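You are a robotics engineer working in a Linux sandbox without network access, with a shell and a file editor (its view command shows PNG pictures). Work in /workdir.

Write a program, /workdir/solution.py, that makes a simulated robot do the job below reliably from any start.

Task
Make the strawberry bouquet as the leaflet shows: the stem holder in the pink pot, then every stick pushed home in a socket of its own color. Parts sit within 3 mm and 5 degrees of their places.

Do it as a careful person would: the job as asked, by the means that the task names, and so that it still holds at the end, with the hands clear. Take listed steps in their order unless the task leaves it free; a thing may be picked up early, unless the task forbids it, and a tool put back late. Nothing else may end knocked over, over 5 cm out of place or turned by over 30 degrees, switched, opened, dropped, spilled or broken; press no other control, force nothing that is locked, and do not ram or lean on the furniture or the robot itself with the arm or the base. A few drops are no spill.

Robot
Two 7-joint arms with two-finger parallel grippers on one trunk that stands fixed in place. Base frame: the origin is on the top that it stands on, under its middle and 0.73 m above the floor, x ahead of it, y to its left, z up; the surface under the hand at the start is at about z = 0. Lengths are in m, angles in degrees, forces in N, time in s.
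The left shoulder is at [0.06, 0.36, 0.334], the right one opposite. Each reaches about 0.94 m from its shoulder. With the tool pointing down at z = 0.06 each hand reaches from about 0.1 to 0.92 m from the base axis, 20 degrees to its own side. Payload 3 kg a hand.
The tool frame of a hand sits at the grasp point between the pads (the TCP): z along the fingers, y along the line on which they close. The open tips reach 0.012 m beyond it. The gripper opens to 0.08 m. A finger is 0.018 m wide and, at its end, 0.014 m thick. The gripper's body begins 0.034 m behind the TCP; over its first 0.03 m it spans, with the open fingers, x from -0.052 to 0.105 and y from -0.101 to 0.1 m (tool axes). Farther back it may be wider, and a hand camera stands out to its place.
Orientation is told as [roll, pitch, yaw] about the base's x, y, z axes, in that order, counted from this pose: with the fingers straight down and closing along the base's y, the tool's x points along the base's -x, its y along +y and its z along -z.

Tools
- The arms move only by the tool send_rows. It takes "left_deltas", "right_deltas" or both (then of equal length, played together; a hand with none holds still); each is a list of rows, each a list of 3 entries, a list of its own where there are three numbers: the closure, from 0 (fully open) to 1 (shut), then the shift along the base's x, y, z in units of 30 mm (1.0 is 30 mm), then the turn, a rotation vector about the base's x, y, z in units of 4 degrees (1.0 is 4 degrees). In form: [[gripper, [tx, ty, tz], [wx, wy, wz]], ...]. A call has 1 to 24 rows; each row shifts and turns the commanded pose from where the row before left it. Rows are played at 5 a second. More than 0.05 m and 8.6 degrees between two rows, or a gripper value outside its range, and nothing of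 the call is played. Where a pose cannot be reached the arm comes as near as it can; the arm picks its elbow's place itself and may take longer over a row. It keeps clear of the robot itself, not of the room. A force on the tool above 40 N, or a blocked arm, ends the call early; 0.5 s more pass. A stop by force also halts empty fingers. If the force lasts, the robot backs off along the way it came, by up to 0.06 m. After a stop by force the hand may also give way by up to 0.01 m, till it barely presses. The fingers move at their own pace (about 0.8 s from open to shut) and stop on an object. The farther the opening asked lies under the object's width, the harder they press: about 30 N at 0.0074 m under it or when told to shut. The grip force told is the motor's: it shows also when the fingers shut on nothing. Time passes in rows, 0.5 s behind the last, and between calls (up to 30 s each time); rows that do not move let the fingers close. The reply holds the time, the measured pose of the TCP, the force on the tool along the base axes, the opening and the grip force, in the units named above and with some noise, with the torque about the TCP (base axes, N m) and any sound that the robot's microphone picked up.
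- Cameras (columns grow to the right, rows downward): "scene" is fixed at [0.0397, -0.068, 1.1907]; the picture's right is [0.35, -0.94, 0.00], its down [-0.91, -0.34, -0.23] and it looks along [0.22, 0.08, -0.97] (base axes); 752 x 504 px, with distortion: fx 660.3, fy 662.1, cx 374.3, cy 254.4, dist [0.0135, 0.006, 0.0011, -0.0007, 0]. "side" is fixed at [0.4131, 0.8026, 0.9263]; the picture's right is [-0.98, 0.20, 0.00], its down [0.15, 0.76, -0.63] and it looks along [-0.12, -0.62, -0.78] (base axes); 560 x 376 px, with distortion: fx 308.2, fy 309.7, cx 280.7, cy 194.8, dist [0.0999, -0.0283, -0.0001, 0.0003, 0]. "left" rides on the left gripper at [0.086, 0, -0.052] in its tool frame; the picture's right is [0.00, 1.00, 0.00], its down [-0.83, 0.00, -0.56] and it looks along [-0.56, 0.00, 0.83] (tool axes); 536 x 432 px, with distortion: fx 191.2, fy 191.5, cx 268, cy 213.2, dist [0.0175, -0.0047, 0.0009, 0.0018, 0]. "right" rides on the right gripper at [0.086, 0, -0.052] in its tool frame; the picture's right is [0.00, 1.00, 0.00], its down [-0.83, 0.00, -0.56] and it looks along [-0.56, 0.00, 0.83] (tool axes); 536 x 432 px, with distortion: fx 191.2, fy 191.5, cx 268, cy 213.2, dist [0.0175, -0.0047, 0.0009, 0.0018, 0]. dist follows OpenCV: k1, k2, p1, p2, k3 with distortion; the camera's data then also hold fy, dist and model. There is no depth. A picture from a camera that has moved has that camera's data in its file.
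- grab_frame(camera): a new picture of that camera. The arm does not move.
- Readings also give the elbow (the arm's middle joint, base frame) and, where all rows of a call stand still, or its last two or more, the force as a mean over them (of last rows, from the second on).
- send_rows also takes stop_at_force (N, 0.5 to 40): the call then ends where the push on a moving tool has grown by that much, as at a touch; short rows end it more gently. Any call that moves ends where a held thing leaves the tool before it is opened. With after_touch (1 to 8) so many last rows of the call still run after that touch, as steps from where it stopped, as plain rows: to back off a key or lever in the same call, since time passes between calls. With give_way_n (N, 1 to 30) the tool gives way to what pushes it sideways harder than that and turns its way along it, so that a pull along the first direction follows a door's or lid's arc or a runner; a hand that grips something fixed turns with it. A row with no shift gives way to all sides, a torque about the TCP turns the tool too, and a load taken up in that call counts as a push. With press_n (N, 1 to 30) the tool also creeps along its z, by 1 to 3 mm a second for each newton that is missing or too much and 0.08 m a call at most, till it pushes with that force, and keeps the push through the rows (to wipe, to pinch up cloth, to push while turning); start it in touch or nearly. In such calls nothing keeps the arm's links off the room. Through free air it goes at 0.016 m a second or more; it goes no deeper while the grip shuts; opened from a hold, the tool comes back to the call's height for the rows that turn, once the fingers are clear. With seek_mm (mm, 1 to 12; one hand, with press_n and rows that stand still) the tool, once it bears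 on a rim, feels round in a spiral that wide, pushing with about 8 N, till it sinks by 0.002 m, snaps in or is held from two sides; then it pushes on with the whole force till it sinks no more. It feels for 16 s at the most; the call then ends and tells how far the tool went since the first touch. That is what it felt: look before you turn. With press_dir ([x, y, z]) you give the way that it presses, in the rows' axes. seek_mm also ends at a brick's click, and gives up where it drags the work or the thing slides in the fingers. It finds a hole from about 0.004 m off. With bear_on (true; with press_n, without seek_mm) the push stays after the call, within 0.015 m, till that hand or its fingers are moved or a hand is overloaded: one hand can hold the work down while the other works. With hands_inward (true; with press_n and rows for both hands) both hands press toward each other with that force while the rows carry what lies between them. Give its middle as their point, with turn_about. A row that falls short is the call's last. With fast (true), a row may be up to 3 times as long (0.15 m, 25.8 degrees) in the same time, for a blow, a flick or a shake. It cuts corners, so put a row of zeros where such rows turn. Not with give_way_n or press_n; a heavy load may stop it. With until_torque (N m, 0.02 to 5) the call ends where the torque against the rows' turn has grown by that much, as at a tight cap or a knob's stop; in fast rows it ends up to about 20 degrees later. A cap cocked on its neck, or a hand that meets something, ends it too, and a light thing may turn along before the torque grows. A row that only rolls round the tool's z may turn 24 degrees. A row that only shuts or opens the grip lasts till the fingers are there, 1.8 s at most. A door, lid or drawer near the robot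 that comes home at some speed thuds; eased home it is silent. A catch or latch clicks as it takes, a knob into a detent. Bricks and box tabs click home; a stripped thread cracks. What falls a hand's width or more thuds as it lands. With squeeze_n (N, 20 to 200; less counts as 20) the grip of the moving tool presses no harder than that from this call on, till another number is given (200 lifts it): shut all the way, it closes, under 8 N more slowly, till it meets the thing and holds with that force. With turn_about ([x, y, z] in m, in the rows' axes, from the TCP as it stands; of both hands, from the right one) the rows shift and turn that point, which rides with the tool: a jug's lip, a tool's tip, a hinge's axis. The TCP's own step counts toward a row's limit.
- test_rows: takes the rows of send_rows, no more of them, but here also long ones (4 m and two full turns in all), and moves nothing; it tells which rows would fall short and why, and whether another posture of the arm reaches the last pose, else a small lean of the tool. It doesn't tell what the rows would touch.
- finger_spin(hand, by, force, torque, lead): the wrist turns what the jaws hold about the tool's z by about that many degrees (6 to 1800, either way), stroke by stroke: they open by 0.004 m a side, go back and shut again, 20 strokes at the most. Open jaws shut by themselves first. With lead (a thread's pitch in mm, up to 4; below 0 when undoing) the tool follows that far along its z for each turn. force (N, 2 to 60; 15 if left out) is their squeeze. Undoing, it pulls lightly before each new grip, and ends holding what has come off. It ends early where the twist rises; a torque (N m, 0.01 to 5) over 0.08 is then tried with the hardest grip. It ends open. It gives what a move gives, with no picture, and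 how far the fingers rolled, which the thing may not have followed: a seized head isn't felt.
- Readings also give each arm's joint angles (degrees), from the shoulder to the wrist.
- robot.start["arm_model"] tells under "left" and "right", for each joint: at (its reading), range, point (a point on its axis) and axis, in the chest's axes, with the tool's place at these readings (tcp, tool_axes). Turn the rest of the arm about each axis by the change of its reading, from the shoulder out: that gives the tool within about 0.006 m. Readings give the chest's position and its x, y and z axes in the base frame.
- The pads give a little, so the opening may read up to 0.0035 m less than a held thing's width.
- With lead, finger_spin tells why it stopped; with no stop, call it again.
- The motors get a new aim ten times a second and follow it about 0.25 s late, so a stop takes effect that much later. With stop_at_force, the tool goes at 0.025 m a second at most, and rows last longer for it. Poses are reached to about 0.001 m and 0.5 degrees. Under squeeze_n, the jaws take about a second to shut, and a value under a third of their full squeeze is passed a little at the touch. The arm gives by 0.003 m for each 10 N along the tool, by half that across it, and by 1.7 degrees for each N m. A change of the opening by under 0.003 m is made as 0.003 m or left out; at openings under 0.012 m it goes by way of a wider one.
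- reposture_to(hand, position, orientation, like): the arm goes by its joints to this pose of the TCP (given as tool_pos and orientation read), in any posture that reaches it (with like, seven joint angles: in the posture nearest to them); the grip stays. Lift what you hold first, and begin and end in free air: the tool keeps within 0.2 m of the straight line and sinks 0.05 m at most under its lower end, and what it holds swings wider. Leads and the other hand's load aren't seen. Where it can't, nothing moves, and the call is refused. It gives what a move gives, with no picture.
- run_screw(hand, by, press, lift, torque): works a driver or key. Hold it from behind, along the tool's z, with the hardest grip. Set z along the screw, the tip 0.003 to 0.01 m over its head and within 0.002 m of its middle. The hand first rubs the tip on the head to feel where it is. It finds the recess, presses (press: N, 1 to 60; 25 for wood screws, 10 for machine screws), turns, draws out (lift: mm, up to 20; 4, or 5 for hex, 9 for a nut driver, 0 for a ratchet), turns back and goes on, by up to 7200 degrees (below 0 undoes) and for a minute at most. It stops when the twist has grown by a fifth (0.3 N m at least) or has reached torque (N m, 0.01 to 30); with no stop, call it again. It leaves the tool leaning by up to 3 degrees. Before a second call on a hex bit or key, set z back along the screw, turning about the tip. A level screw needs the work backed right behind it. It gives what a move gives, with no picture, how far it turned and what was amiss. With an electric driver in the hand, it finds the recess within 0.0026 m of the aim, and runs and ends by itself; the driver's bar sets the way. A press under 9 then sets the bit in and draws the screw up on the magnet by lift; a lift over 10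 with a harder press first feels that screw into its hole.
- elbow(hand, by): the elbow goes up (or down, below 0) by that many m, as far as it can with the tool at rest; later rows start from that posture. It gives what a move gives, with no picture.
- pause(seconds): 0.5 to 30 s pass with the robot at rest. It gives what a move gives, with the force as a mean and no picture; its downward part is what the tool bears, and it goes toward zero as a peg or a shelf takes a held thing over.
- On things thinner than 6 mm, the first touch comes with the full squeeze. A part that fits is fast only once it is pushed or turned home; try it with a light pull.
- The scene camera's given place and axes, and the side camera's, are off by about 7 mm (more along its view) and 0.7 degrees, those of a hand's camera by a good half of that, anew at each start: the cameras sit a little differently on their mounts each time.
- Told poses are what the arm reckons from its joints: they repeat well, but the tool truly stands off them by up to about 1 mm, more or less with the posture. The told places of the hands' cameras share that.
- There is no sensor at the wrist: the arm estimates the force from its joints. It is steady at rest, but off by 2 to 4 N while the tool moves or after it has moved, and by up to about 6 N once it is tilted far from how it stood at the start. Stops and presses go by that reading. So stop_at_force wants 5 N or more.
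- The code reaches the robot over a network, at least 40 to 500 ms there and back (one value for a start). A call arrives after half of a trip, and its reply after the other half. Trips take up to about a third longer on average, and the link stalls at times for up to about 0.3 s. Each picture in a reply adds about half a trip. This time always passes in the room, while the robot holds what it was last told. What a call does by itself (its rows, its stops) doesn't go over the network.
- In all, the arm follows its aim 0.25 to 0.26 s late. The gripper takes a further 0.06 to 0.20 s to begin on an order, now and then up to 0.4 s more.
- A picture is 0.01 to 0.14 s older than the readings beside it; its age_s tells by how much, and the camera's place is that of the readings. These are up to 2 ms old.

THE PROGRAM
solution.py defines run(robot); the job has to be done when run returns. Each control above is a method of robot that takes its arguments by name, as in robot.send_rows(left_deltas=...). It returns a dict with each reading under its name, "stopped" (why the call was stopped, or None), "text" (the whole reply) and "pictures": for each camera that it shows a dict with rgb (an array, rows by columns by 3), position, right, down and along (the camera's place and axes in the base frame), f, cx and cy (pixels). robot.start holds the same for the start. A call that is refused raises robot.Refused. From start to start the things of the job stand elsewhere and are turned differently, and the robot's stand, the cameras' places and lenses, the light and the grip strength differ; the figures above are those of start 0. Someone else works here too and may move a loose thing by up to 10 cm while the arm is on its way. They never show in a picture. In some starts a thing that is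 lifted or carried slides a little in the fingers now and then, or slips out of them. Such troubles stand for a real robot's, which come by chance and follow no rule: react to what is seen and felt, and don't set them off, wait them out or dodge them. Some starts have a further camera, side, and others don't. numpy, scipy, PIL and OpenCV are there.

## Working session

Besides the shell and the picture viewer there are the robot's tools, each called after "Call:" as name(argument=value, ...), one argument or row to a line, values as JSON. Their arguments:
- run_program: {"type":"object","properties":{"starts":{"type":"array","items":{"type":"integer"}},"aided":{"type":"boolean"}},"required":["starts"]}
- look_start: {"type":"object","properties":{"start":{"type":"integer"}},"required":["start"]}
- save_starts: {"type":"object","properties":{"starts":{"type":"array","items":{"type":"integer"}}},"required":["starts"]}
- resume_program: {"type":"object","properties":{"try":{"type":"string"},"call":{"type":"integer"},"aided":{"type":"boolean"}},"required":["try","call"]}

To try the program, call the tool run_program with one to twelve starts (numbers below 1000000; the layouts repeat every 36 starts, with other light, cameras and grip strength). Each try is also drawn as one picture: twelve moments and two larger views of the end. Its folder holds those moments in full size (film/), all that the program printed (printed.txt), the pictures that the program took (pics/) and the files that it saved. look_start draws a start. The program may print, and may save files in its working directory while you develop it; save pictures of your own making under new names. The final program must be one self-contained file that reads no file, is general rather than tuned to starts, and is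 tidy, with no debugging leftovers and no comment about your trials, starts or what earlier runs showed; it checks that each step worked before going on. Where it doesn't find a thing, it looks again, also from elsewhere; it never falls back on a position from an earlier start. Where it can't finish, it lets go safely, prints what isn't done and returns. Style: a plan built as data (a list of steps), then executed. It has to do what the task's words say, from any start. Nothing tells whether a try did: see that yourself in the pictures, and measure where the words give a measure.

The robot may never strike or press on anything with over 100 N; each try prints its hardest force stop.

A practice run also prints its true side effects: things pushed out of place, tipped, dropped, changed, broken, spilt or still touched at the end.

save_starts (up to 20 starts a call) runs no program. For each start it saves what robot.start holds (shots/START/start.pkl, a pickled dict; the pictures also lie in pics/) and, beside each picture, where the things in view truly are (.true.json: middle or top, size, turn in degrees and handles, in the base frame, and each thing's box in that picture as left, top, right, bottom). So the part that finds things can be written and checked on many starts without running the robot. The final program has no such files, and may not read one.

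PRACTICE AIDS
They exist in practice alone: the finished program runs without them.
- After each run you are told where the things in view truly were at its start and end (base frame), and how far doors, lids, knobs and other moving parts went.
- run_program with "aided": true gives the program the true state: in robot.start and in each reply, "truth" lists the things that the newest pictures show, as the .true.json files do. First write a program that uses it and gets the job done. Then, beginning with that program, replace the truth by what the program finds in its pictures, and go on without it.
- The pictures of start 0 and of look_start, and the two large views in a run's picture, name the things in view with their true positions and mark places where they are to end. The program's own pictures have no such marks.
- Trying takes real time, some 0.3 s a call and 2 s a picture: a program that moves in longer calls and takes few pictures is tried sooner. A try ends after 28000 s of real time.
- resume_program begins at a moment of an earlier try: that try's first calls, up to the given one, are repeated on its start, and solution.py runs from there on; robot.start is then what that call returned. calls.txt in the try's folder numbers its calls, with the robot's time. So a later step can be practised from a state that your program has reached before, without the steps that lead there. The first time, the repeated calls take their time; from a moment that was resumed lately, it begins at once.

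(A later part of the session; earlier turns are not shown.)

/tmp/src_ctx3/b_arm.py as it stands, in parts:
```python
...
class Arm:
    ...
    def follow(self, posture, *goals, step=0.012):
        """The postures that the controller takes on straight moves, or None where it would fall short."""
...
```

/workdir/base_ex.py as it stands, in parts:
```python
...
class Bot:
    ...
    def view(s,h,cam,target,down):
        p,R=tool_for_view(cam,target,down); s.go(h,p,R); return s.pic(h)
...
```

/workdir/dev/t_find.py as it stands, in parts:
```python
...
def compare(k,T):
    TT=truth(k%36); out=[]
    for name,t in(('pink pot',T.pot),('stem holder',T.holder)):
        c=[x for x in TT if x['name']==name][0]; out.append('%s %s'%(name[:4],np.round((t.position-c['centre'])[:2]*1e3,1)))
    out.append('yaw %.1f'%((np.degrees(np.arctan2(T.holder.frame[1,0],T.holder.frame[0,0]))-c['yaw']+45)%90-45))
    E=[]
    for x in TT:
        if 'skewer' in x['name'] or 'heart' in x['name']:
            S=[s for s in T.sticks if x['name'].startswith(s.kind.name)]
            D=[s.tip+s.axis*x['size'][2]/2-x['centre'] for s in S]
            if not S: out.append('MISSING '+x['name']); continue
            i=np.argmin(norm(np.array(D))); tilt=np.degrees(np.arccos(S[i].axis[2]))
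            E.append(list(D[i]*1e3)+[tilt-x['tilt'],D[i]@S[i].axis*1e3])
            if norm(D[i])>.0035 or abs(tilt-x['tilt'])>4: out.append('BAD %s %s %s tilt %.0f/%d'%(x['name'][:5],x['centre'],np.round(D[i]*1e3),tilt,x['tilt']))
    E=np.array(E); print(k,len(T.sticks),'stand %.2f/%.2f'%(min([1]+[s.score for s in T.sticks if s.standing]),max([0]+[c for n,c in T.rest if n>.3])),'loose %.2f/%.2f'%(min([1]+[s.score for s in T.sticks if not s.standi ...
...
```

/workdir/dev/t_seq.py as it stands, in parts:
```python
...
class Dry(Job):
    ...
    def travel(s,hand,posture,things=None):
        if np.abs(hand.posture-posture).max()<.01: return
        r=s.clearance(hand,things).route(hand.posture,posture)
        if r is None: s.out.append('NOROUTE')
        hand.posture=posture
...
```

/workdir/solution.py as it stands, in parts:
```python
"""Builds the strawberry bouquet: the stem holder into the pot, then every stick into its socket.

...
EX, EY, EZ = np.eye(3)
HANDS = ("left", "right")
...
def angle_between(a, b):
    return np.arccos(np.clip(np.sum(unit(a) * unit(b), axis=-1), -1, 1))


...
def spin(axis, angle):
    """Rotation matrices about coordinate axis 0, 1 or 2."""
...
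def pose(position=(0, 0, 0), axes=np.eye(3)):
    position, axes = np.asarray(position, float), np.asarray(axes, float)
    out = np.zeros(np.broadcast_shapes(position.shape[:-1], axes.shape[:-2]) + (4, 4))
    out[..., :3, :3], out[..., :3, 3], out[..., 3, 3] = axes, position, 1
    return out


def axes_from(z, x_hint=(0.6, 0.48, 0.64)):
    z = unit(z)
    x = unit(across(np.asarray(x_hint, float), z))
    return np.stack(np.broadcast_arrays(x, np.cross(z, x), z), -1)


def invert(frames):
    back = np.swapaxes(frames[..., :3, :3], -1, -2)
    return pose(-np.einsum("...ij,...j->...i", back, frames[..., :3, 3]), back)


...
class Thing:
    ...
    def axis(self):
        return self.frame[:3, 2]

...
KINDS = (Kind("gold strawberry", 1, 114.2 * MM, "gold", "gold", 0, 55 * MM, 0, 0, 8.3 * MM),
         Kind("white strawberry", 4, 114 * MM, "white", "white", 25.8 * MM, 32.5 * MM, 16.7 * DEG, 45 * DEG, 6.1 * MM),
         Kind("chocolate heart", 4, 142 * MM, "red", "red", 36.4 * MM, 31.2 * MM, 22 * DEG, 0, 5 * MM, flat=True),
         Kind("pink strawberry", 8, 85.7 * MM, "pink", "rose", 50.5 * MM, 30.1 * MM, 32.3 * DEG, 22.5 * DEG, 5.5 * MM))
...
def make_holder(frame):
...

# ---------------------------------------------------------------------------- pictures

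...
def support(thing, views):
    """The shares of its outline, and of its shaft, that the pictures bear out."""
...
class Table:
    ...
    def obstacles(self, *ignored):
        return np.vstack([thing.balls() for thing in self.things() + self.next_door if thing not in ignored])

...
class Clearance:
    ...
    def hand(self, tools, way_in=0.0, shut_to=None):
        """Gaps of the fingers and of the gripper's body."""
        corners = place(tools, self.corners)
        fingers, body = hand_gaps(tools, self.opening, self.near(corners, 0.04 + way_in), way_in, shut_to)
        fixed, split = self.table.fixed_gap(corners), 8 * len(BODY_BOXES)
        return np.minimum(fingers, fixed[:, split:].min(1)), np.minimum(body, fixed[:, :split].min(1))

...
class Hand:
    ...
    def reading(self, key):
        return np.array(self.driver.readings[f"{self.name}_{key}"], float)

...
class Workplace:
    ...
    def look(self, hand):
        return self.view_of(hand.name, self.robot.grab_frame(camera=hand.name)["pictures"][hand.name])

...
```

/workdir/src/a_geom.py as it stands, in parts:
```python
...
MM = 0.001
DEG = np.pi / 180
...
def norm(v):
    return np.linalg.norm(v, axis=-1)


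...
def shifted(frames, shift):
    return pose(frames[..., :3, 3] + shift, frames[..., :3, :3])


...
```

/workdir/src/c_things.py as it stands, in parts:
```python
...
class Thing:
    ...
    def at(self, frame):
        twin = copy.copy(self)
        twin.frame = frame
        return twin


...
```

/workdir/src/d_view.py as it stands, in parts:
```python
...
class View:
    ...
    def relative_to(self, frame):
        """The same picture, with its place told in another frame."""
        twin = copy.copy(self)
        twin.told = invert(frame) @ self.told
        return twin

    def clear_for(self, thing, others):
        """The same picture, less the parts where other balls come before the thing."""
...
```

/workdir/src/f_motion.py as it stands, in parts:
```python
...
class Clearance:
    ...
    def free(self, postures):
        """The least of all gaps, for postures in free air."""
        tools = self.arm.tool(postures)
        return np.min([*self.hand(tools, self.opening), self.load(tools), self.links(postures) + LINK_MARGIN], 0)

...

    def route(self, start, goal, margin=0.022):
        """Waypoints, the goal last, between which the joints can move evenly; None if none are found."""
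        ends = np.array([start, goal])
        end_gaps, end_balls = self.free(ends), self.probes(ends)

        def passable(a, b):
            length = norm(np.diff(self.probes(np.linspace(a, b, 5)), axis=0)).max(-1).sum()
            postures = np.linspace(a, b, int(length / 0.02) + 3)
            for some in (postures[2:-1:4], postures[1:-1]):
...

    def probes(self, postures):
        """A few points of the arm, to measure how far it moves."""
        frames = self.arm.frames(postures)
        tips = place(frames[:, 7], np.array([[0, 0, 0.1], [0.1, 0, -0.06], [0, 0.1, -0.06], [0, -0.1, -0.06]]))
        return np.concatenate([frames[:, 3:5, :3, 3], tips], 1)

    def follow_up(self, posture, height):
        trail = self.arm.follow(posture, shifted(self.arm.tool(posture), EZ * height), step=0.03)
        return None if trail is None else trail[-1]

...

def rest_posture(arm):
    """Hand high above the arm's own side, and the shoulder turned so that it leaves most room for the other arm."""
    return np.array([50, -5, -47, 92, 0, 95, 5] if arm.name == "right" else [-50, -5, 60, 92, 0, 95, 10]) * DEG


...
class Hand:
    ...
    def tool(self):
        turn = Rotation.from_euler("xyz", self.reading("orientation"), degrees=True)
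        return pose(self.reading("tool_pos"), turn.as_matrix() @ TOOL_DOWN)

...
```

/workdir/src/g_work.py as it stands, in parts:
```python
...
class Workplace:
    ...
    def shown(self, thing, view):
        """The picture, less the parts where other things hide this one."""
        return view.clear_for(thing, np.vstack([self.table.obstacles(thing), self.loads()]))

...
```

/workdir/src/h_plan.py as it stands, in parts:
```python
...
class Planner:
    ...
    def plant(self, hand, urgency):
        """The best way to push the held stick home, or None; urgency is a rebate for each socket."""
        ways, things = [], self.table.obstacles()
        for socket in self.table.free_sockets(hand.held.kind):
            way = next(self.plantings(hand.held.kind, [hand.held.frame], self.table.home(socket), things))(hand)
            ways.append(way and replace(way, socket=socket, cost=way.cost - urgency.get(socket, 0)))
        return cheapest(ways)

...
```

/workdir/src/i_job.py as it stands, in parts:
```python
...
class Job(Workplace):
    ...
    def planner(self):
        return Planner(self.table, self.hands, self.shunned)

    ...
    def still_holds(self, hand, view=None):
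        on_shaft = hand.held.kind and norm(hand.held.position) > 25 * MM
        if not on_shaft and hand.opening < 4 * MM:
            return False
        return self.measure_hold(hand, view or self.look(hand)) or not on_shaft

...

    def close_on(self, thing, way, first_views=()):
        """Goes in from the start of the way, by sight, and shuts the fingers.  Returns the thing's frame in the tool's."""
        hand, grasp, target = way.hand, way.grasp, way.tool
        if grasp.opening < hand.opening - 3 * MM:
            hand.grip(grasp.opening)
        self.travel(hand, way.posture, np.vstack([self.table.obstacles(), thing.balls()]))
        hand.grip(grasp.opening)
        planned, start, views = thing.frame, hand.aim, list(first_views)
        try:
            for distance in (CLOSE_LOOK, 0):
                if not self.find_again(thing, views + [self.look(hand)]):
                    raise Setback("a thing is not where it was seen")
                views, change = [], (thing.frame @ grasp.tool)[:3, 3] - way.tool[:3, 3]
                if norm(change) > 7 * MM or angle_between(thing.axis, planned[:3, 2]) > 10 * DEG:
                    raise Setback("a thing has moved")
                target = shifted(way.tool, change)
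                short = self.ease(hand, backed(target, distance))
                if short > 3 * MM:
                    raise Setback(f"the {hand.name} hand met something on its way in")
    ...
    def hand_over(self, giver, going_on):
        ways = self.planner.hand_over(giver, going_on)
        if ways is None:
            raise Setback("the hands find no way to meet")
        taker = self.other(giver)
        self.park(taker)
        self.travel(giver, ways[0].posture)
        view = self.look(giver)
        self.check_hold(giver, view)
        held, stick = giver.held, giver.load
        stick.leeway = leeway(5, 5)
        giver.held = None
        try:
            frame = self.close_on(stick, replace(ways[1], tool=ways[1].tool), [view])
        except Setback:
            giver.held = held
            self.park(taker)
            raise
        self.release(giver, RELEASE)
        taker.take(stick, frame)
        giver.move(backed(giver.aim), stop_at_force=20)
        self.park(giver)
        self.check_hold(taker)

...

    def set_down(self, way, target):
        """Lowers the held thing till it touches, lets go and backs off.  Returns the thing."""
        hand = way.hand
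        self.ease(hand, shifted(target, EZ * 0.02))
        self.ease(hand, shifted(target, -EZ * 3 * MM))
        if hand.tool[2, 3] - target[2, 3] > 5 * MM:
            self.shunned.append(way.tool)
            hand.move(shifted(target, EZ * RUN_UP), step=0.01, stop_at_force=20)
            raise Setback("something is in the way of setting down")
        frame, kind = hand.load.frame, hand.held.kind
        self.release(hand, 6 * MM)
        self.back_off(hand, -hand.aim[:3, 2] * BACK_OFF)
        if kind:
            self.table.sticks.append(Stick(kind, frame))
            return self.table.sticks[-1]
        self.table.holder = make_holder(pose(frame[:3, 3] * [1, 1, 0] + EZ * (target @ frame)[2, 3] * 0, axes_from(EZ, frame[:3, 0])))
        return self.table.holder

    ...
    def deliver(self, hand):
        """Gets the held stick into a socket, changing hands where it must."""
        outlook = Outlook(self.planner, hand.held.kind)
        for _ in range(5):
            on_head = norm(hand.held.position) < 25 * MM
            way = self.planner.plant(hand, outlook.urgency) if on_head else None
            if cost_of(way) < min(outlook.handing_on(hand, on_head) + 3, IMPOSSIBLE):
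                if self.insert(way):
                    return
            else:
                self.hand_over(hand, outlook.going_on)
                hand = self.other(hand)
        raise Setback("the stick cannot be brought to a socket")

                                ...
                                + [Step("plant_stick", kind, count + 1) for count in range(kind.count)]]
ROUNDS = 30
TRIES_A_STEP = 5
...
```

```bash
cd /workdir && python3 - <<'E'
f='/workdir/src/f_motion.py'
s=open(f).read()
a=s.index('    def route(self'); b=s.index('    def probes(')
s=s[:a]+'''    def route(self, start, goal):
        """Waypoints, the goal last, between which the joints can move evenly; None if none are found."""
        ends = np.array([start, goal])
        end_gaps, end_probes = self.free(ends), self.probes(ends)

        def passable(a, b):
            length = norm(np.diff(self.probes(np.linspace(a, b, 5)), axis=0)).max(-1).sum()
            postures = np.linspace(b, a, int(length / 0.015) + 2, endpoint=False)
            for some in (postures[::5], postures):
                away = norm(self.probes(some)[:, None] - end_probes).max(-1)
                needed = (end_gaps - 0.2 * np.abs(end_gaps) - MM + 6 * margin * away).min(1)
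                if (self.free(some) < np.minimum(needed, margin)).any():
                    return False
            return True

        for margin, attempts in ((0.022, 120), (0.012, 300), (0.006, 500)):
            path = [start, goal] if passable(start, goal) else self.search(ends, passable, attempts)
            if path:
                short = [0]
                while short[-1] < len(path) - 1:
                    short.append(next(j for j in range(len(path) - 1, short[-1], -1)
                                      if j == short[-1] + 1 or passable(path[short[-1]], path[j])))
                return [path[j] for j in short[1:]]
        return None

    def search(self, ends, passable, attempts):
        """Grows paths from both ends, first by straight moves of the hand and then at random, until two meet."""
        random, paths = np.random.default_rng(attempts), [[[end]] for end in ends]
        outward = np.sign(self.arm.shoulder[1])
        escapes = [(side, self.arm.follow(ends[side], shifted(self.arm.tool(ends[side]), np.array(shift)), step=0.03))
                   for shift in ((0, 0, 0.06), (0, 0, 0.13), (0.06, 0, 0.1), (0.15, 0, 0.12), (0.1, 0.1 * outward, 0.1))
                   for side in (0, 1)]
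        aims = [(side, trail[-1]) for side, trail in escapes if trail is not None] + [(0, rest_posture(self.arm))]
        for attempt in range(attempts):
            if attempt < len(aims):
                side, aim = aims[attempt]
            else:
                side = attempt % 2
                aim = paths[side][random.integers(len(paths[side]))][-1]
                aim = aim + random.choice([0, 0.2]) * (rest_posture(self.arm) - aim) + random.normal(0, random.uniform(0.05, 0.4), 7)
                aim = np.clip(aim, self.arm.low + 4 * DEG, self.arm.high - 4 * DEG)
            own, other = (sorted(some, key=lambda path: norm(path[-1] - aim))[:2] for some in (paths[side], paths[1 - side]))
            grown = next((path + [aim] for path in own if passable(path[-1], aim)), None)
            if grown:
                paths[side].append(grown)
                met = next((path for path in other if passable(aim, path[-1])), None)
                if met:
                    return (grown + met[::-1])[::1 - 2 * side]
        return None

'''+s[b:]
a=s.index('\n    def follow_up'); b=s.index('\n\ndef rest_posture')
s=s[:a]+s[b:]
open(f,'w').write(s)
E
sed -i "s/        if r is None: s.out.append('NOROUTE')/        if r is None: s.out.append('NOROUTE')\n        elif len(r)>3: s.out.append('~%d'%len(r))/" dev/t_seq.py
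cat > dev/par.sh <<'E'
# par.sh script ks... : runs script over the ks on two cores
export OMP_NUM_THREADS=1; cd /workdir; S=$1; shift; printf '%s\n' "$@" | xargs -P2 -I{} python3 $S {} 2>&1
E
timeout 570 bash dev/par.sh dev/t_seq.py 0 1 2 3 4 5 6 7 8 9 12 14 15 19 23 > /tmp/seq.txt; cat /tmp/seq.txt | sed 's/ | /|/g; s/(0\.[0-9])//g; s/(-0.0)//g'
```

```text
0 41s turn 82 3s|holder:lH0*|g:rS90(5.0)* >lH0 0|w:lH-10 2|w:lH-20 3|w:lH-30 4|w:lS-102(5.9)* >rH0 1|r:lH0 6|r:lH10 7|r:rS91(6.5) >lH0 8|r:rS93(8.5) >lH-20(1.0) 5|p:rH0 10_|p:rH-20 9|p:lH0 11_|p:rH-10 15|p:rH-10(1.0) 16|p:rH-30(1.1) 14|p:rS90(3.6) >lH0 12|p:lS90(4.0) >rH-10(1.6) 13(1.0)_
1 60s turn 45 2s|holder:lH0*|g:lH-30(1.1) 0|w:lH-10 3|w:lS90(3.9) >rH-30 2|w:lS61(5.3) ~4 >rH-30(2.0) 1|w:rS92(6.1) >lH10 4|r:lH10 8|r:lH0 5|r:lH0 6|r:rS90(6.4) >lH-20 7|p:rH0 13_|p:rH-10 14|p:lH-30 16|p:rH-20 11|p:rH-30 12|p:lS90(3.7) >rH-10(1.2) 10|p:lS90(4.0) >rH30(1.0) 9|p:rS103(7.3)* >lH-10(1.0) 15
2 71s turn 52 2s|p:lH40 LAY[0.33 0.36](6.4)|holder:lH0(1.2)*|g:lH40(1.2) 0|w:rH40(2.2) 1|w:lS-120(6.9) >rH10(1.2) 2|w:lS-120(7.5) >rH40(1.0) 4|w:rS65(9.1)* >lH-30(1.4) 3|r:lH20 8_|r:rH-20 7|r:rH-30 6|r:rS96(8.3)* >lH20(1.0) 5|p:rH40 14 ~4|p:rS90(3.5) >lH0 15_|p:rS90(3.7)* >lH-10 13 ~4|p:lS90(3.7)* >rH-10(1.1) 9|p:lH40(4.0) 10|p:lS82(4.9) >rH-20(1.1) 12|p:lS103(6.0) >rH30 16|p:lS-99(6.1)* >rH-10(1.1) 11
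3 54s turn 52 3s|holder:lH0|g:lH-10(1.6) 0|w:lH-10 2|w:lH-10(1.0) 3|w:lS90(4.1) >rH20 4|w:lS110(5.1)* >rH20 1|r:lH10 7|r:lH10 8|r:lH0 5|r:rS91(8.3) >lH-30(1.3) 6|p:rH-10 11 ~4|p:lH-10 ~4 12|p:lH-30 13|p:rH-10 15|p:rH-10 9|p:rH-20 10|p:rS103(4.5) >lH30 16|p:rS114(8.7) >lH30 14
5 52s turn 45 2s|holder:lH0|g:lH10(3.7) 0|w:lH-10 3|w:rH-30 2|w:lS70(5.5) >rH0(1.1) 1|w:lH99(8.8) >rS90(5.2) >lH10 4|r:lH0 8|r:rH-20 7|r:rH-20 5 !!! the next thing is out of reach|p:lH0 14_|p:rH-20 13|p:rH-10 9|p:rH-30 16|p:rH-10(1.0) 10|p:rS90(3.6) >lH0 15 ~4|p:lS90(3.5) >rH-10 11|p:lS-82(5.1)* >rH40(2.6) 12
4 57s turn 60 3s|holder:lH0|g:lS90(3.7) >rH10 0|w:lH-10 4|w:lS110(4.4) >rH10 2|w:rS-109(5.8) >lH20 1|r:lH-41(1.5) LAY[0.38 0.45](8.9)|w:rH95(8.3) >lS110(4.5) >rH40 3|r:lH10 5|r:lH10 6|r:lH0 8|r:lH40(1.9) 7|p:rH-10 15|p:rH-10 11|p:rH-20 12|p:rH-30 14|p:lS90(4.5) >rH-30(1.2) 13|p:rS-110(5.1) >lH-20(1.1) 16_ ~5|p:lS137(5.9)* >rH40 10 ~4|p:rS97(6.8)* >lH0(1.0) 9
7 55s turn 75 2s|holder:lH0|g:lH0 0|w:lH-10 2|w:lH-20 3|w:rS93(5.9) >lH10 4|w:lS-85(8.1) >rH-30(2.2) 1|r:lH20 7|r:lS-105(6.8)* >rH-30(1.6) 5|r:rS-89(7.2) >lS-70(6.0) >rS110(5.2) >lH0(1.0) 6|r:rS88(7.9) >lH-30(1.2) 8|p:rH0 11|p:rH-10 10|p:rH-10 9|p:rH-10 16|p:rH-30(1.0) 15|p:rH-30(1.0) 14|p:lH30(1.1) 13|p:rH40(3.4) ~5 12(1.9)_
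6 76s turn 60 3s|holder:lH0|g:lH10 0|w:lH-10 3|w:lH-20 4|w:lS90(4.3) >rH20 1|w:lS108(6.0)* >rH20 2|r:rH-10 ~4 7|r:rS91(6.3) >lH20(1.0) 8|r:rS90(6.7) >lH-30(1.0) 6 ~4|r:lS91(7.3) >rH-30(1.2) 5|p:rH-10 13|p:lH-20 ~4 14|p:rH-10 9|p:rH-20 10|p:rH-30 16|p:lS90(3.9) >rH-10 11|p:rS133(6.8)* >lH30(1.0) 15 ~4|p:lS-70(5.6)* >rS-110(7.0) >lH-10(2.5) ~4 12(1.4)_
8 54s turn 0 1s|holder:lH0|g:rS100(6.5) >lH20 0|w:lH-10 3|w:lH-20 4|w:lS90(3.8) >rH20 1|w:lS70(4.3) >rH-30(1.0) 2|r:rH0 7|r:lH10 8|r:lH-20 5|r:lS90(8.3) >rH-20 6|p:rH0 11|p:rH-10 12|p:lH-30 10|p:rH-10 13|p:lH-30 14|p:rS88(4.4)* >lH30 9|p:lS70(4.5) >rH-10(1.3) 16 !!! the next thing is out of reach
9 40s turn 30 2s|holder:lH0|g:lH74(7.5) 0|w:lH-10 1|w:lS90(3.6) >rH-10 4|w:rS90(4.0) >lH10 2|w:rS110(5.6) >lH30 3|r:rH-10 ~4 8|r:lH20 5|r:rS90(6.2) >lH-30(1.5) 6|r:rS90(8.0) >lH-20(1.1) 7|p:rH0(1.8) 16|p:rH40(1.2) ~5 15_ ~5|p:rH-10 14_|p:rH-10 13|p:lH-30 9|p:rH30(1.0) 12|p:lS101(4.6) >rH40 11|p:rS97(6.7) >lH40 10
14 48s turn 75 3s|p:rH99(1.6) LAY[ 0.45 -0.45](4.1)|holder:lH0*|g:lH0 0|w:lH-20 4|w:lH20 1|w:lH-10 2|w:lS81(5.1) >rH-10(1.1) 3|r:lH20 5|r:rS88(6.6) >lH-10 8|r:rS89(6.4) >lH-20(1.0) 6|r:lS96(12.0) >rH20(1.2) 7|p:rH-10 14|p:rH0 ~4 15|p:rH-30(1.0) 13|p:rS90(3.6) >lH0 16|p:lS90(3.7) >rH-10 11|p:lS90(3.6) >rH-10 12|p:rS90(3.7) >lH0(1.1) 9|p:lS78(5.2) >rH-10(1.2) 10
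12 53s turn 52 3s|holder:lH0*|g:lH14(2.4) 0|w:lH-20 4|w:lS90(3.7) >rH20 2|w:lS-110(5.3) >rH30(1.0) 3|w:lS110(6.0) >rH20(1.1) 1|r:rH0 8|r:lH10 5|r:rH0 6|r:lH0 7|p:rH-10 15_|p:lH-20 16|p:rH-20 11|p:lH-30 9|p:lS137(7.5)* >rH40(1.1) 10|p:lS90(3.8) >rH-10(1.0) 13|p:rS70(5.7) >lH-20 12 !!! the next thing is not in sight
19 49s turn 52 2s|holder:lH0|g:lH-10(1.6) 0|w:lH-10 3|w:lH-20 4|w:lS90(4.0) >rH20 1 ~4|w:lS104(5.7) >rH20(1.0) 2|r:lH0 8|r:lH10 5|r:rS90(6.7)* >lH-10 6|r:rS92(6.9)* >lH-20(1.2) 7|p:rH0 13|p:rH0(1.0) 14|p:lH-30 15_|p:rH-30(1.0) 11|p:rH-30(1.0) 10|p:rS90(3.9) >lH-30(1.1) 16 ~4 NOFOLLOW|p:lS-91(5.9)* ~4 >rH-30(1.7) 9|p:rH-80(12.7) >lS90(4.4) >rH-10(1.0) 12
15 57s turn 75 3s|holder:lH0*|g:lS81(4.5) >rH-10(1.1) 0|w:lH-10 4|w:lH-10 1|w:lS90(3.9) >rH-10 3|w:lS97(5.1) >rH40 2|r:rH-10 ~4 8|r:lH10 5|r:rS90(4.8) >lH-30(1.1) 7|r:rS92(7.2) >lH-30(1.0) 6|p:lH-20 15 ~4|p:lH-30 9_|p:rH-10 11|p:lH-30 12|p:rH-30 10|p:rS110(4.2) >lH-10(1.2) 16|p:lS-90(4.1) >rH-30(1.0) 14|p:rS93(7.7)* >lH-30(1.4) 13
23 41s turn 45 2s|holder:lH0|g:rH20(1.3) 0|w:lH-10 4|w:lH-20 1|w:rH-30 3|w:rS-123(6.9) >lH40 2|r:lH0 5|r:rH-20 8|r:rS92(6.2) >lH10(1.0) 6|r:lH-99(11.7)* >rS110(4.7) >lH0(1.0) 7|p:rH30 9_|p:rH-10 15|p:rS90(3.6) >lH0 16_ ~4|p:lS90(3.5) >rH-10 12|p:lS90(3.6) >rH-10(1.0) 11|p:lS90(3.6) >rH-20 14|p:lS110(4.3)* >rH30 10|p:rS-90(5.3) >lH-30(1.4) 13
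```

```bash
cd /workdir && python3 - <<'E'
def sub(f,a,b,n=1):
    s=open(f).read(); assert s.count(a)>=1,(f,a); assert n==0 or s.count(a)==n,(f,a,s.count(a)); open(f,'w').write(s.replace(a,b))
f='src/i_job.py'
sub(f,'''            way = self.planner.plant(hand, outlook.urgency) if on_head else None
''','''            in_sight = on_head and angle_between(-hand.held.axis, spin(1, 7 * DEG) @ EZ) < 45 * DEG
            way = self.planner.plant(hand, outlook.urgency) if in_sight else None
''')
sub(f,'''make_holder(pose(frame[:3, 3] * [1, 1, 0] + EZ * (target @ frame)[2, 3] * 0, axes_from(EZ, frame[:3, 0])))''','''make_holder(pose(frame[:3, 3] * [1, 1, 0], axes_from(EZ, frame[:3, 0])))''')
sub(f,'replace(ways[1], tool=ways[1].tool)','ways[1]')
sub(f,'''        giver.held = None
        try:
            frame = self.close_on(stick, ways[1], [view])
''','''        giver.held = None
        try:
            frame = self.close_on(stick, ways[1], [view])
''')
E
cat > dev/hook.py <<'E'


# ======== development hook (not part of the final program)
import pickle as _pk, time as _tm, traceback as _tb
_run = run
_L = dict(calls=[], events=[], pics=0, truth=None, t=0)
def _say(*a): print('%6.1f' % _L['t'], *a, flush=True)
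def _r(v, n=1): return str(np.round(np.asarray(v, float), n).tolist()).replace(' ', '')
class _Rec:
    def __init__(s, robot): s._robot = robot; s.start = robot.start; s.Refused = robot.Refused
    def __getattr__(s, name):
        def f(**kw):
            r = getattr(s._robot, name)(**kw)
            keep = {k: v for k, v in r.items() if k != 'pictures'}
            if name == 'grab_frame':
                _L['pics'] += 1; _L['truth'] = r.get('truth')
                keep['pictures'] = {c: {k: v for k, v in p.items() if k != 'rgb'} for c, p in r['pictures'].items()}
            _L['t'] = r.get('time_s', _L['t']); _L['calls'].append((name, kw, keep))
            return r
        return f
def _true(thing, frame=None):
    if not _L['truth']: return ''
    t = thing.at(thing.frame if frame is None else frame)
    if t.kind:
        c = [x for x in _L['truth'] if x['name'].startswith(t.kind.name)]
        if not c: return 'true ?'
        d = [t.tip + t.axis * x['size'][2] / 2 - x['centre'] for x in c]; i = int(np.argmin(norm(np.array(d))))
        return 'err %s tilt %.0f' % (_r(d[i] * 1e3), np.degrees(np.arccos(t.axis[2])) - c[i]['tilt']) if norm(d[i]) < .05 else 'true ?'
    c = [x for x in _L['truth'] if x['name'] == ('stem holder' if len(t.solids) > 1 else 'pink pot')]
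    return 'err %s' % _r((t.position + t.axis * c[0]['size'][2] / 2 - c[0]['centre']) * 1e3) if c else 'true ?'
def _name(t): return t.kind.colour if t.kind else 'holder' if len(t.solids) > 1 else 'pot'
def _thing(t): return dict(name=_name(t), frame=t.frame, hinge=t.hinge, leeway=t.leeway, racked=getattr(t, 'racked', 0), socket=getattr(t, 'socket', None))
def _view(v): return dict(pic=v.pic, told=v.told, cam=v.camera.frame, green=v.green, wobble=v.wobble.frame, open=cv2.imencode('.png', (v.open > .5).astype('u1'))[1])
def _wrap(cls, name):
    def deco(g):
        f = getattr(cls, name); setattr(cls, name, lambda self, *a, **k: g(f, self, *a, **k))
    return deco
@_wrap(Workplace, 'view_of')
def _(f, s, c, p):
    v = f(s, c, p); v.pic = _L['pics']; v.green = v.camera.green; return v
@_wrap(Workplace, 'call')
def _(f, s, c, **k):
    r = f(s, c, **k)
    if r and 'force' not in r: _say('   stop:', r[:150])
    return r
@_wrap(Workplace, 'survey')
def _(f, s):
    n = _L['pics']; f(s); T = s.table
    _say('SURVEY pics %d-%d' % (n + 1, _L['pics']), 'sticks', len(T.sticks), 'loose', sum(not x.standing for x in T.sticks), 'planted', sum(x.socket is not None for x in T.sticks), 'seated', T.seated)
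    _L['events'].append(dict(what='survey', pics=(n + 1, _L['pics']), calls=len(_L['calls']), cams={h: (s.cameras[h].frame, s.cameras[h].green) for h in HANDS}, held=[h.held and _thing(h.held) for h in s.hands.values()], walls=(T.right, T.left, T.front), pot=T.pot.frame, holder=T.holder and T.holder.frame, racks=[r.frame for r in T.racks], leaflet=T.leaflet.frame, sticks=[(KINDS.index(x.kind), x.frame, x.racked, x.socket) for x in T.sticks]))
@_wrap(Workplace, 'find_again')
def _(f, s, t, views):
    b = _thing(t); V = [s.shown(t, v) for v in views]; s0 = support(t, V, .6); r = f(s, t, views)
    _say('    see#%d' % views[-1].pic, _name(t), 'ok' if r else 'NOT SEEN', 'sup', _r(s0, 2), _r(support(t, V, .6), 2), 'd', _r((t.position - b['frame'][:3, 3]) * 1e3), _true(t))
    _L['events'].append(dict(what='find', before=b, after=_thing(t), ok=r, views=[_view(v) for v in V], truth=_L['truth'])); return r
@_wrap(Workplace, 'measure_hold')
def _(f, s, h, view):
    b = _thing(h.held); tool = view.told @ invert(h.mount); V = view.clear_for(h.load, s.table.obstacles()).relative_to(tool); r = f(s, h, view); t = h.held
    _say('    hold#%d' % view.pic, _name(t), 'ok' if r else 'NOT SEEN', 'n', len(h.held_views), 'sup', _r(support(t, [V], .6), 2), 'at', _r(t.position * 1e3), 'tip' if t.kind else 'axis', _r(t.tip * 1e3 if t.kind else t.axis * 57), 'open %.1f' % (h.opening * 1e3), _true(t, tool @ t.frame))
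    _L['events'].append(dict(what='hold', before=b, after=_thing(t), ok=r, views=[_view(V)], tool=tool, truth=_L['truth'])); return r
@_wrap(Job, 'ease')
def _(f, s, h, goal, *a, **k):
    r = f(s, h, goal, *a, **k)
    if r: _say('    touch short %.1f' % (r * 1e3), 'F', _r(h.reading('force')))
    return r
@_wrap(Job, 'close_on')
def _(f, s, t, w, *a):
    _say('  GRASP', w.hand.name, _name(t), _r(t.position, 3), 'set', _r(w.grasp.settings / GRASP_UNITS, 0), 'cost %.1f' % w.cost, 'exit', w.exit and len(w.exit), 'call', len(_L['calls']))
    r = f(s, t, w, *a); _say('    shut %.1f of %.1f' % (w.hand.opening * 1e3, w.grasp.width * 1e3)); return r
@_wrap(Job, 'insert')
def _(f, s, w):
    _say('  INSERT', w.hand.name, w.socket, 'cost %.1f' % w.cost, 'call', len(_L['calls'])); return f(s, w)
@_wrap(Job, 'set_down')
def _(f, s, w, t):
    _say('  SET DOWN', _r(t[:3, 3], 3), 'call', len(_L['calls'])); return f(s, w, t)
@_wrap(Job, 'release')
def _(f, s, h, *a):
    if h.held: _L['events'].append(dict(what='release', hand=h.name, thing=_thing(h.load)))
    return f(s, h, *a)
def run(robot):
    import sys, io
    out, t0 = sys.stdout, _tm.process_time()
    sys.stdout = log = io.StringIO()
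    try: _run(_Rec(robot))
    except Exception: print(_tb.format_exc())
    finally: sys.stdout = out
    text = log.getvalue(); open('log.txt', 'w').write(text)
    _pk.dump(dict(start={k: v for k, v in robot.start.items()}, **_L), open('rec.pkl', 'wb'))
    lines = text.splitlines()
    print('\n'.join(l[:130] for l in lines if l[:1].isalpha())[-700:]); print('t %.0f cpu %.0f calls %d pics %d' % (_L['t'], _tm.process_time() - t0, len(_L['calls']), _L['pics']))
E
cat > build.sh <<'E'
cd /workdir; cat src/*.py $@ > solution.py; python3 -m py_compile solution.py && wc -l solution.py
E
sed -i 's/^ROUNDS = 30/ROUNDS = 6/' src/i_job.py; bash build.sh dev/hook.py
```

```text
2304 solution.py
```

Call:
run_program(
  starts=[0,3,6],
  aided=true,
)

```text
start 0: the program ran to its end; ended at 0 s after 0 calls; force stops 0; side effects: none; picture: runs/012_start0/film.png
truly, at the start (base frame, m): pink pot middle [0.261, -0.024, 0.038], turned 93.0 degrees; stem holder middle [0.439, 0.118, 0.028], turned -96.0 degrees; gold strawberry skewer middle [0.325, -0.161, 0.02], turned -105.0 degrees; white strawberry skewer middle [0.27, -0.23, 0.077], turned 175.0 degrees; white strawberry skewer middle [0.27, -0.291, 0.077], turned 18.0 degrees; white strawberry skewer middle [0.272, -0.351, 0.077], turned -60.0 degrees; white strawberry skewer middle [0.245, -0.159, 0.022], turned -71.0 degrees; pink strawberry skewer middle [0.27, 0.33, 0.063], turned -114.0 degrees; pink strawberry skewer middle [0.269, 0.271, 0.063], turned -103.0 degrees; pink strawberry skewer middle [0.366, 0.191, 0.056], turned -176.0 degrees; pink strawberry skewer middle [0.271, 0.149, 0.063], turned -6.0 degrees; pink strawberry skewer middle [0.348, 0.553, 0.023], turned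 136.0 degrees; pink strawberry skewer middle [0.33, 0.269, 0.063], turned -129.0 degrees; pink strawberry skewer middle [0.33, 0.209, 0.063], turned -82.0 degrees; pink strawberry skewer middle [0.33, 0.15, 0.063], turned -115.0 degrees; chocolate heart pick middle [0.331, -0.348, 0.084], turned 92.0 degrees
truly, at the end (base frame, m): pink pot middle [0.261, -0.024, 0.038], turned 93.0 degrees; stem holder middle [0.439, 0.118, 0.028], turned -96.0 degrees; gold strawberry skewer middle [0.325, -0.161, 0.02], turned -105.0 degrees; white strawberry skewer middle [0.27, -0.23, 0.077], turned 175.0 degrees; white strawberry skewer middle [0.27, -0.291, 0.077], turned 18.0 degrees; white strawberry skewer middle [0.272, -0.351, 0.077], turned -60.0 degrees; white strawberry skewer middle [0.245, -0.159, 0.022], turned -71.0 degrees; pink strawberry skewer middle [0.27, 0.33, 0.063], turned -114.0 degrees; pink strawberry skewer middle [0.269, 0.271, 0.063], turned -103.0 degrees; pink strawberry skewer middle [0.366, 0.191, 0.056], turned -176.0 degrees; pink strawberry skewer middle [0.271, 0.149, 0.063], turned -6.0 degrees; pink strawberry skewer middle [0.348, 0.553, 0.023], turned 136.0 degrees; pink strawberry skewer middle [0.33, 0.269, 0.063], turned -129.0 degrees; pink strawberry skewer middle [0.33, 0.209, 0.063], turned -82.0 degrees; pink strawberry skewer middle [0.33, 0.15, 0.063], turned -115.0 degrees; chocolate heart pick middle [0.331, -0.348, 0.084], turned 92.0 degrees
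Traceback (most recent call last):
AttributeError: 'Job' object has no attribute 'table'
t 0 cpu 0 calls 0 pics 0

start 3: the program ran to its end; ended at 0 s after 0 calls; force stops 0; side effects: none; picture: runs/012_start3/film.png
truly, at the start (base frame, m): pink pot middle [0.286, -0.021, 0.038], turned -16.0 degrees; stem holder middle [0.443, 0.135, 0.028], turned 91.0 degrees; gold strawberry skewer middle [0.321, -0.296, 0.077], turned 133.0 degrees; white strawberry skewer middle [0.197, -0.233, 0.022], turned 5.0 degrees; white strawberry skewer middle [0.263, -0.31, 0.077], turned 31.0 degrees; white strawberry skewer middle [0.278, -0.369, 0.077], turned -48.0 degrees; white strawberry skewer middle [0.32, -0.152, 0.022], turned -32.0 degrees; pink strawberry skewer middle [0.253, 0.333, 0.063], turned -115.0 degrees; pink strawberry skewer middle [0.255, 0.275, 0.063], turned -98.0 degrees; pink strawberry skewer middle [0.255, 0.213, 0.063], turned 147.0 degrees; pink strawberry skewer middle [0.273, 0.107, 0.023], turned 70.0 degrees; pink strawberry skewer middle [0.314, 0.334, 0.063], turned 130.0 degrees; pink strawberry skewer middle [0.372, 0.272, 0.023], turned 179.0 degrees; pink strawberry skewer middle [0.312, 0.215, 0.063], turned -84.0 degrees; pink strawberry skewer middle [0.312, 0.153, 0.063], turned -115.0 degrees; chocolate heart pick middle [0.334, -0.353, 0.084], turned 104.0 degrees
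truly, at the end (base frame, m): pink pot middle [0.286, -0.021, 0.038], turned -16.0 degrees; stem holder middle [0.443, 0.135, 0.028], turned 91.0 degrees; gold strawberry skewer middle [0.321, -0.296, 0.077], turned 133.0 degrees; white strawberry skewer middle [0.197, -0.233, 0.022], turned 5.0 degrees; white strawberry skewer middle [0.263, -0.31, 0.077], turned 31.0 degrees; white strawberry skewer middle [0.278, -0.369, 0.077], turned -48.0 degrees; white strawberry skewer middle [0.32, -0.152, 0.022], turned -32.0 degrees; pink strawberry skewer middle [0.253, 0.333, 0.063], turned -115.0 degrees; pink strawberry skewer middle [0.255, 0.275, 0.063], turned -98.0 degrees; pink strawberry skewer middle [0.255, 0.213, 0.063], turned 147.0 degrees; pink strawberry skewer middle [0.273, 0.107, 0.023], turned 70.0 degrees; pink strawberry skewer middle [0.314, 0.334, 0.063], turned 130.0 degrees; pink strawberry skewer middle [0.372, 0.272, 0.023], turned 179.0 degrees; pink strawberry skewer middle [0.312, 0.215, 0.063], turned -84.0 degrees; pink strawberry skewer middle [0.312, 0.153, 0.063], turned -115.0 degrees; chocolate heart pick middle [0.334, -0.353, 0.084], turned 104.0 degrees
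Traceback (most recent call last):
AttributeError: 'Job' object has no attribute 'table'
t 0 cpu 0 calls 0 pics 0

start 6: the program ran to its end; ended at 0 s after 0 calls; force stops 0; side effects: none; picture: runs/012_start6/film.png
truly, at the start (base frame, m): pink pot middle [0.324, -0.036, 0.038], turned -85.0 degrees; stem holder middle [0.449, 0.11, 0.028], turned -90.0 degrees; gold strawberry skewer middle [0.329, -0.29, 0.077], turned 121.0 degrees; white strawberry skewer middle [0.204, -0.163, 0.022], turned -25.0 degrees; white strawberry skewer middle [0.27, -0.291, 0.077], turned 18.0 degrees; white strawberry skewer middle [0.272, -0.351, 0.077], turned -60.0 degrees; white strawberry skewer middle [0.351, -0.177, 0.026], turned 159.0 degrees; pink strawberry skewer middle [0.272, 0.331, 0.063], turned -114.0 degrees; pink strawberry skewer middle [0.272, 0.271, 0.063], turned -98.0 degrees; pink strawberry skewer middle [0.272, 0.209, 0.063], turned 148.0 degrees; pink strawberry skewer middle [0.271, 0.149, 0.063], turned -6.0 degrees; pink strawberry skewer middle [0.332, 0.329, 0.063], turned 131.0 degrees; pink strawberry skewer middle [0.396, 0.219, 0.023], turned 9.0 degrees; pink strawberry skewer middle [0.355, 0.083, 0.019], turned 145.0 degrees; pink strawberry skewer middle [0.296, 0.061, 0.023], turned -47.0 degrees; chocolate heart pick middle [0.217, -0.209, 0.006], turned -3.0 degrees
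truly, at the end (base frame, m): pink pot middle [0.324, -0.036, 0.038], turned -85.0 degrees; stem holder middle [0.449, 0.11, 0.028], turned -90.0 degrees; gold strawberry skewer middle [0.329, -0.29, 0.077], turned 121.0 degrees; white strawberry skewer middle [0.204, -0.163, 0.022], turned -25.0 degrees; white strawberry skewer middle [0.27, -0.291, 0.077], turned 18.0 degrees; white strawberry skewer middle [0.272, -0.351, 0.077], turned -60.0 degrees; white strawberry skewer middle [0.351, -0.177, 0.026], turned 159.0 degrees; pink strawberry skewer middle [0.272, 0.331, 0.063], turned -114.0 degrees; pink strawberry skewer middle [0.272, 0.271, 0.063], turned -98.0 degrees; pink strawberry skewer middle [0.272, 0.209, 0.063], turned 148.0 degrees; pink strawberry skewer middle [0.271, 0.149, 0.063], turned -6.0 degrees; pink strawberry skewer middle [0.332, 0.329, 0.063], turned 131.0 degrees; pink strawberry skewer middle [0.396, 0.219, 0.023], turned 9.0 degrees; pink strawberry skewer middle [0.355, 0.083, 0.019], turned 145.0 degrees; pink strawberry skewer middle [0.296, 0.061, 0.023], turned -47.0 degrees; chocolate heart pick middle [0.217, -0.209, 0.006], turned -3.0 degrees
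Traceback (most recent call last):
AttributeError: 'Job' object has no attribute 'table'
t 0 cpu 0 calls 0 pics 0
```

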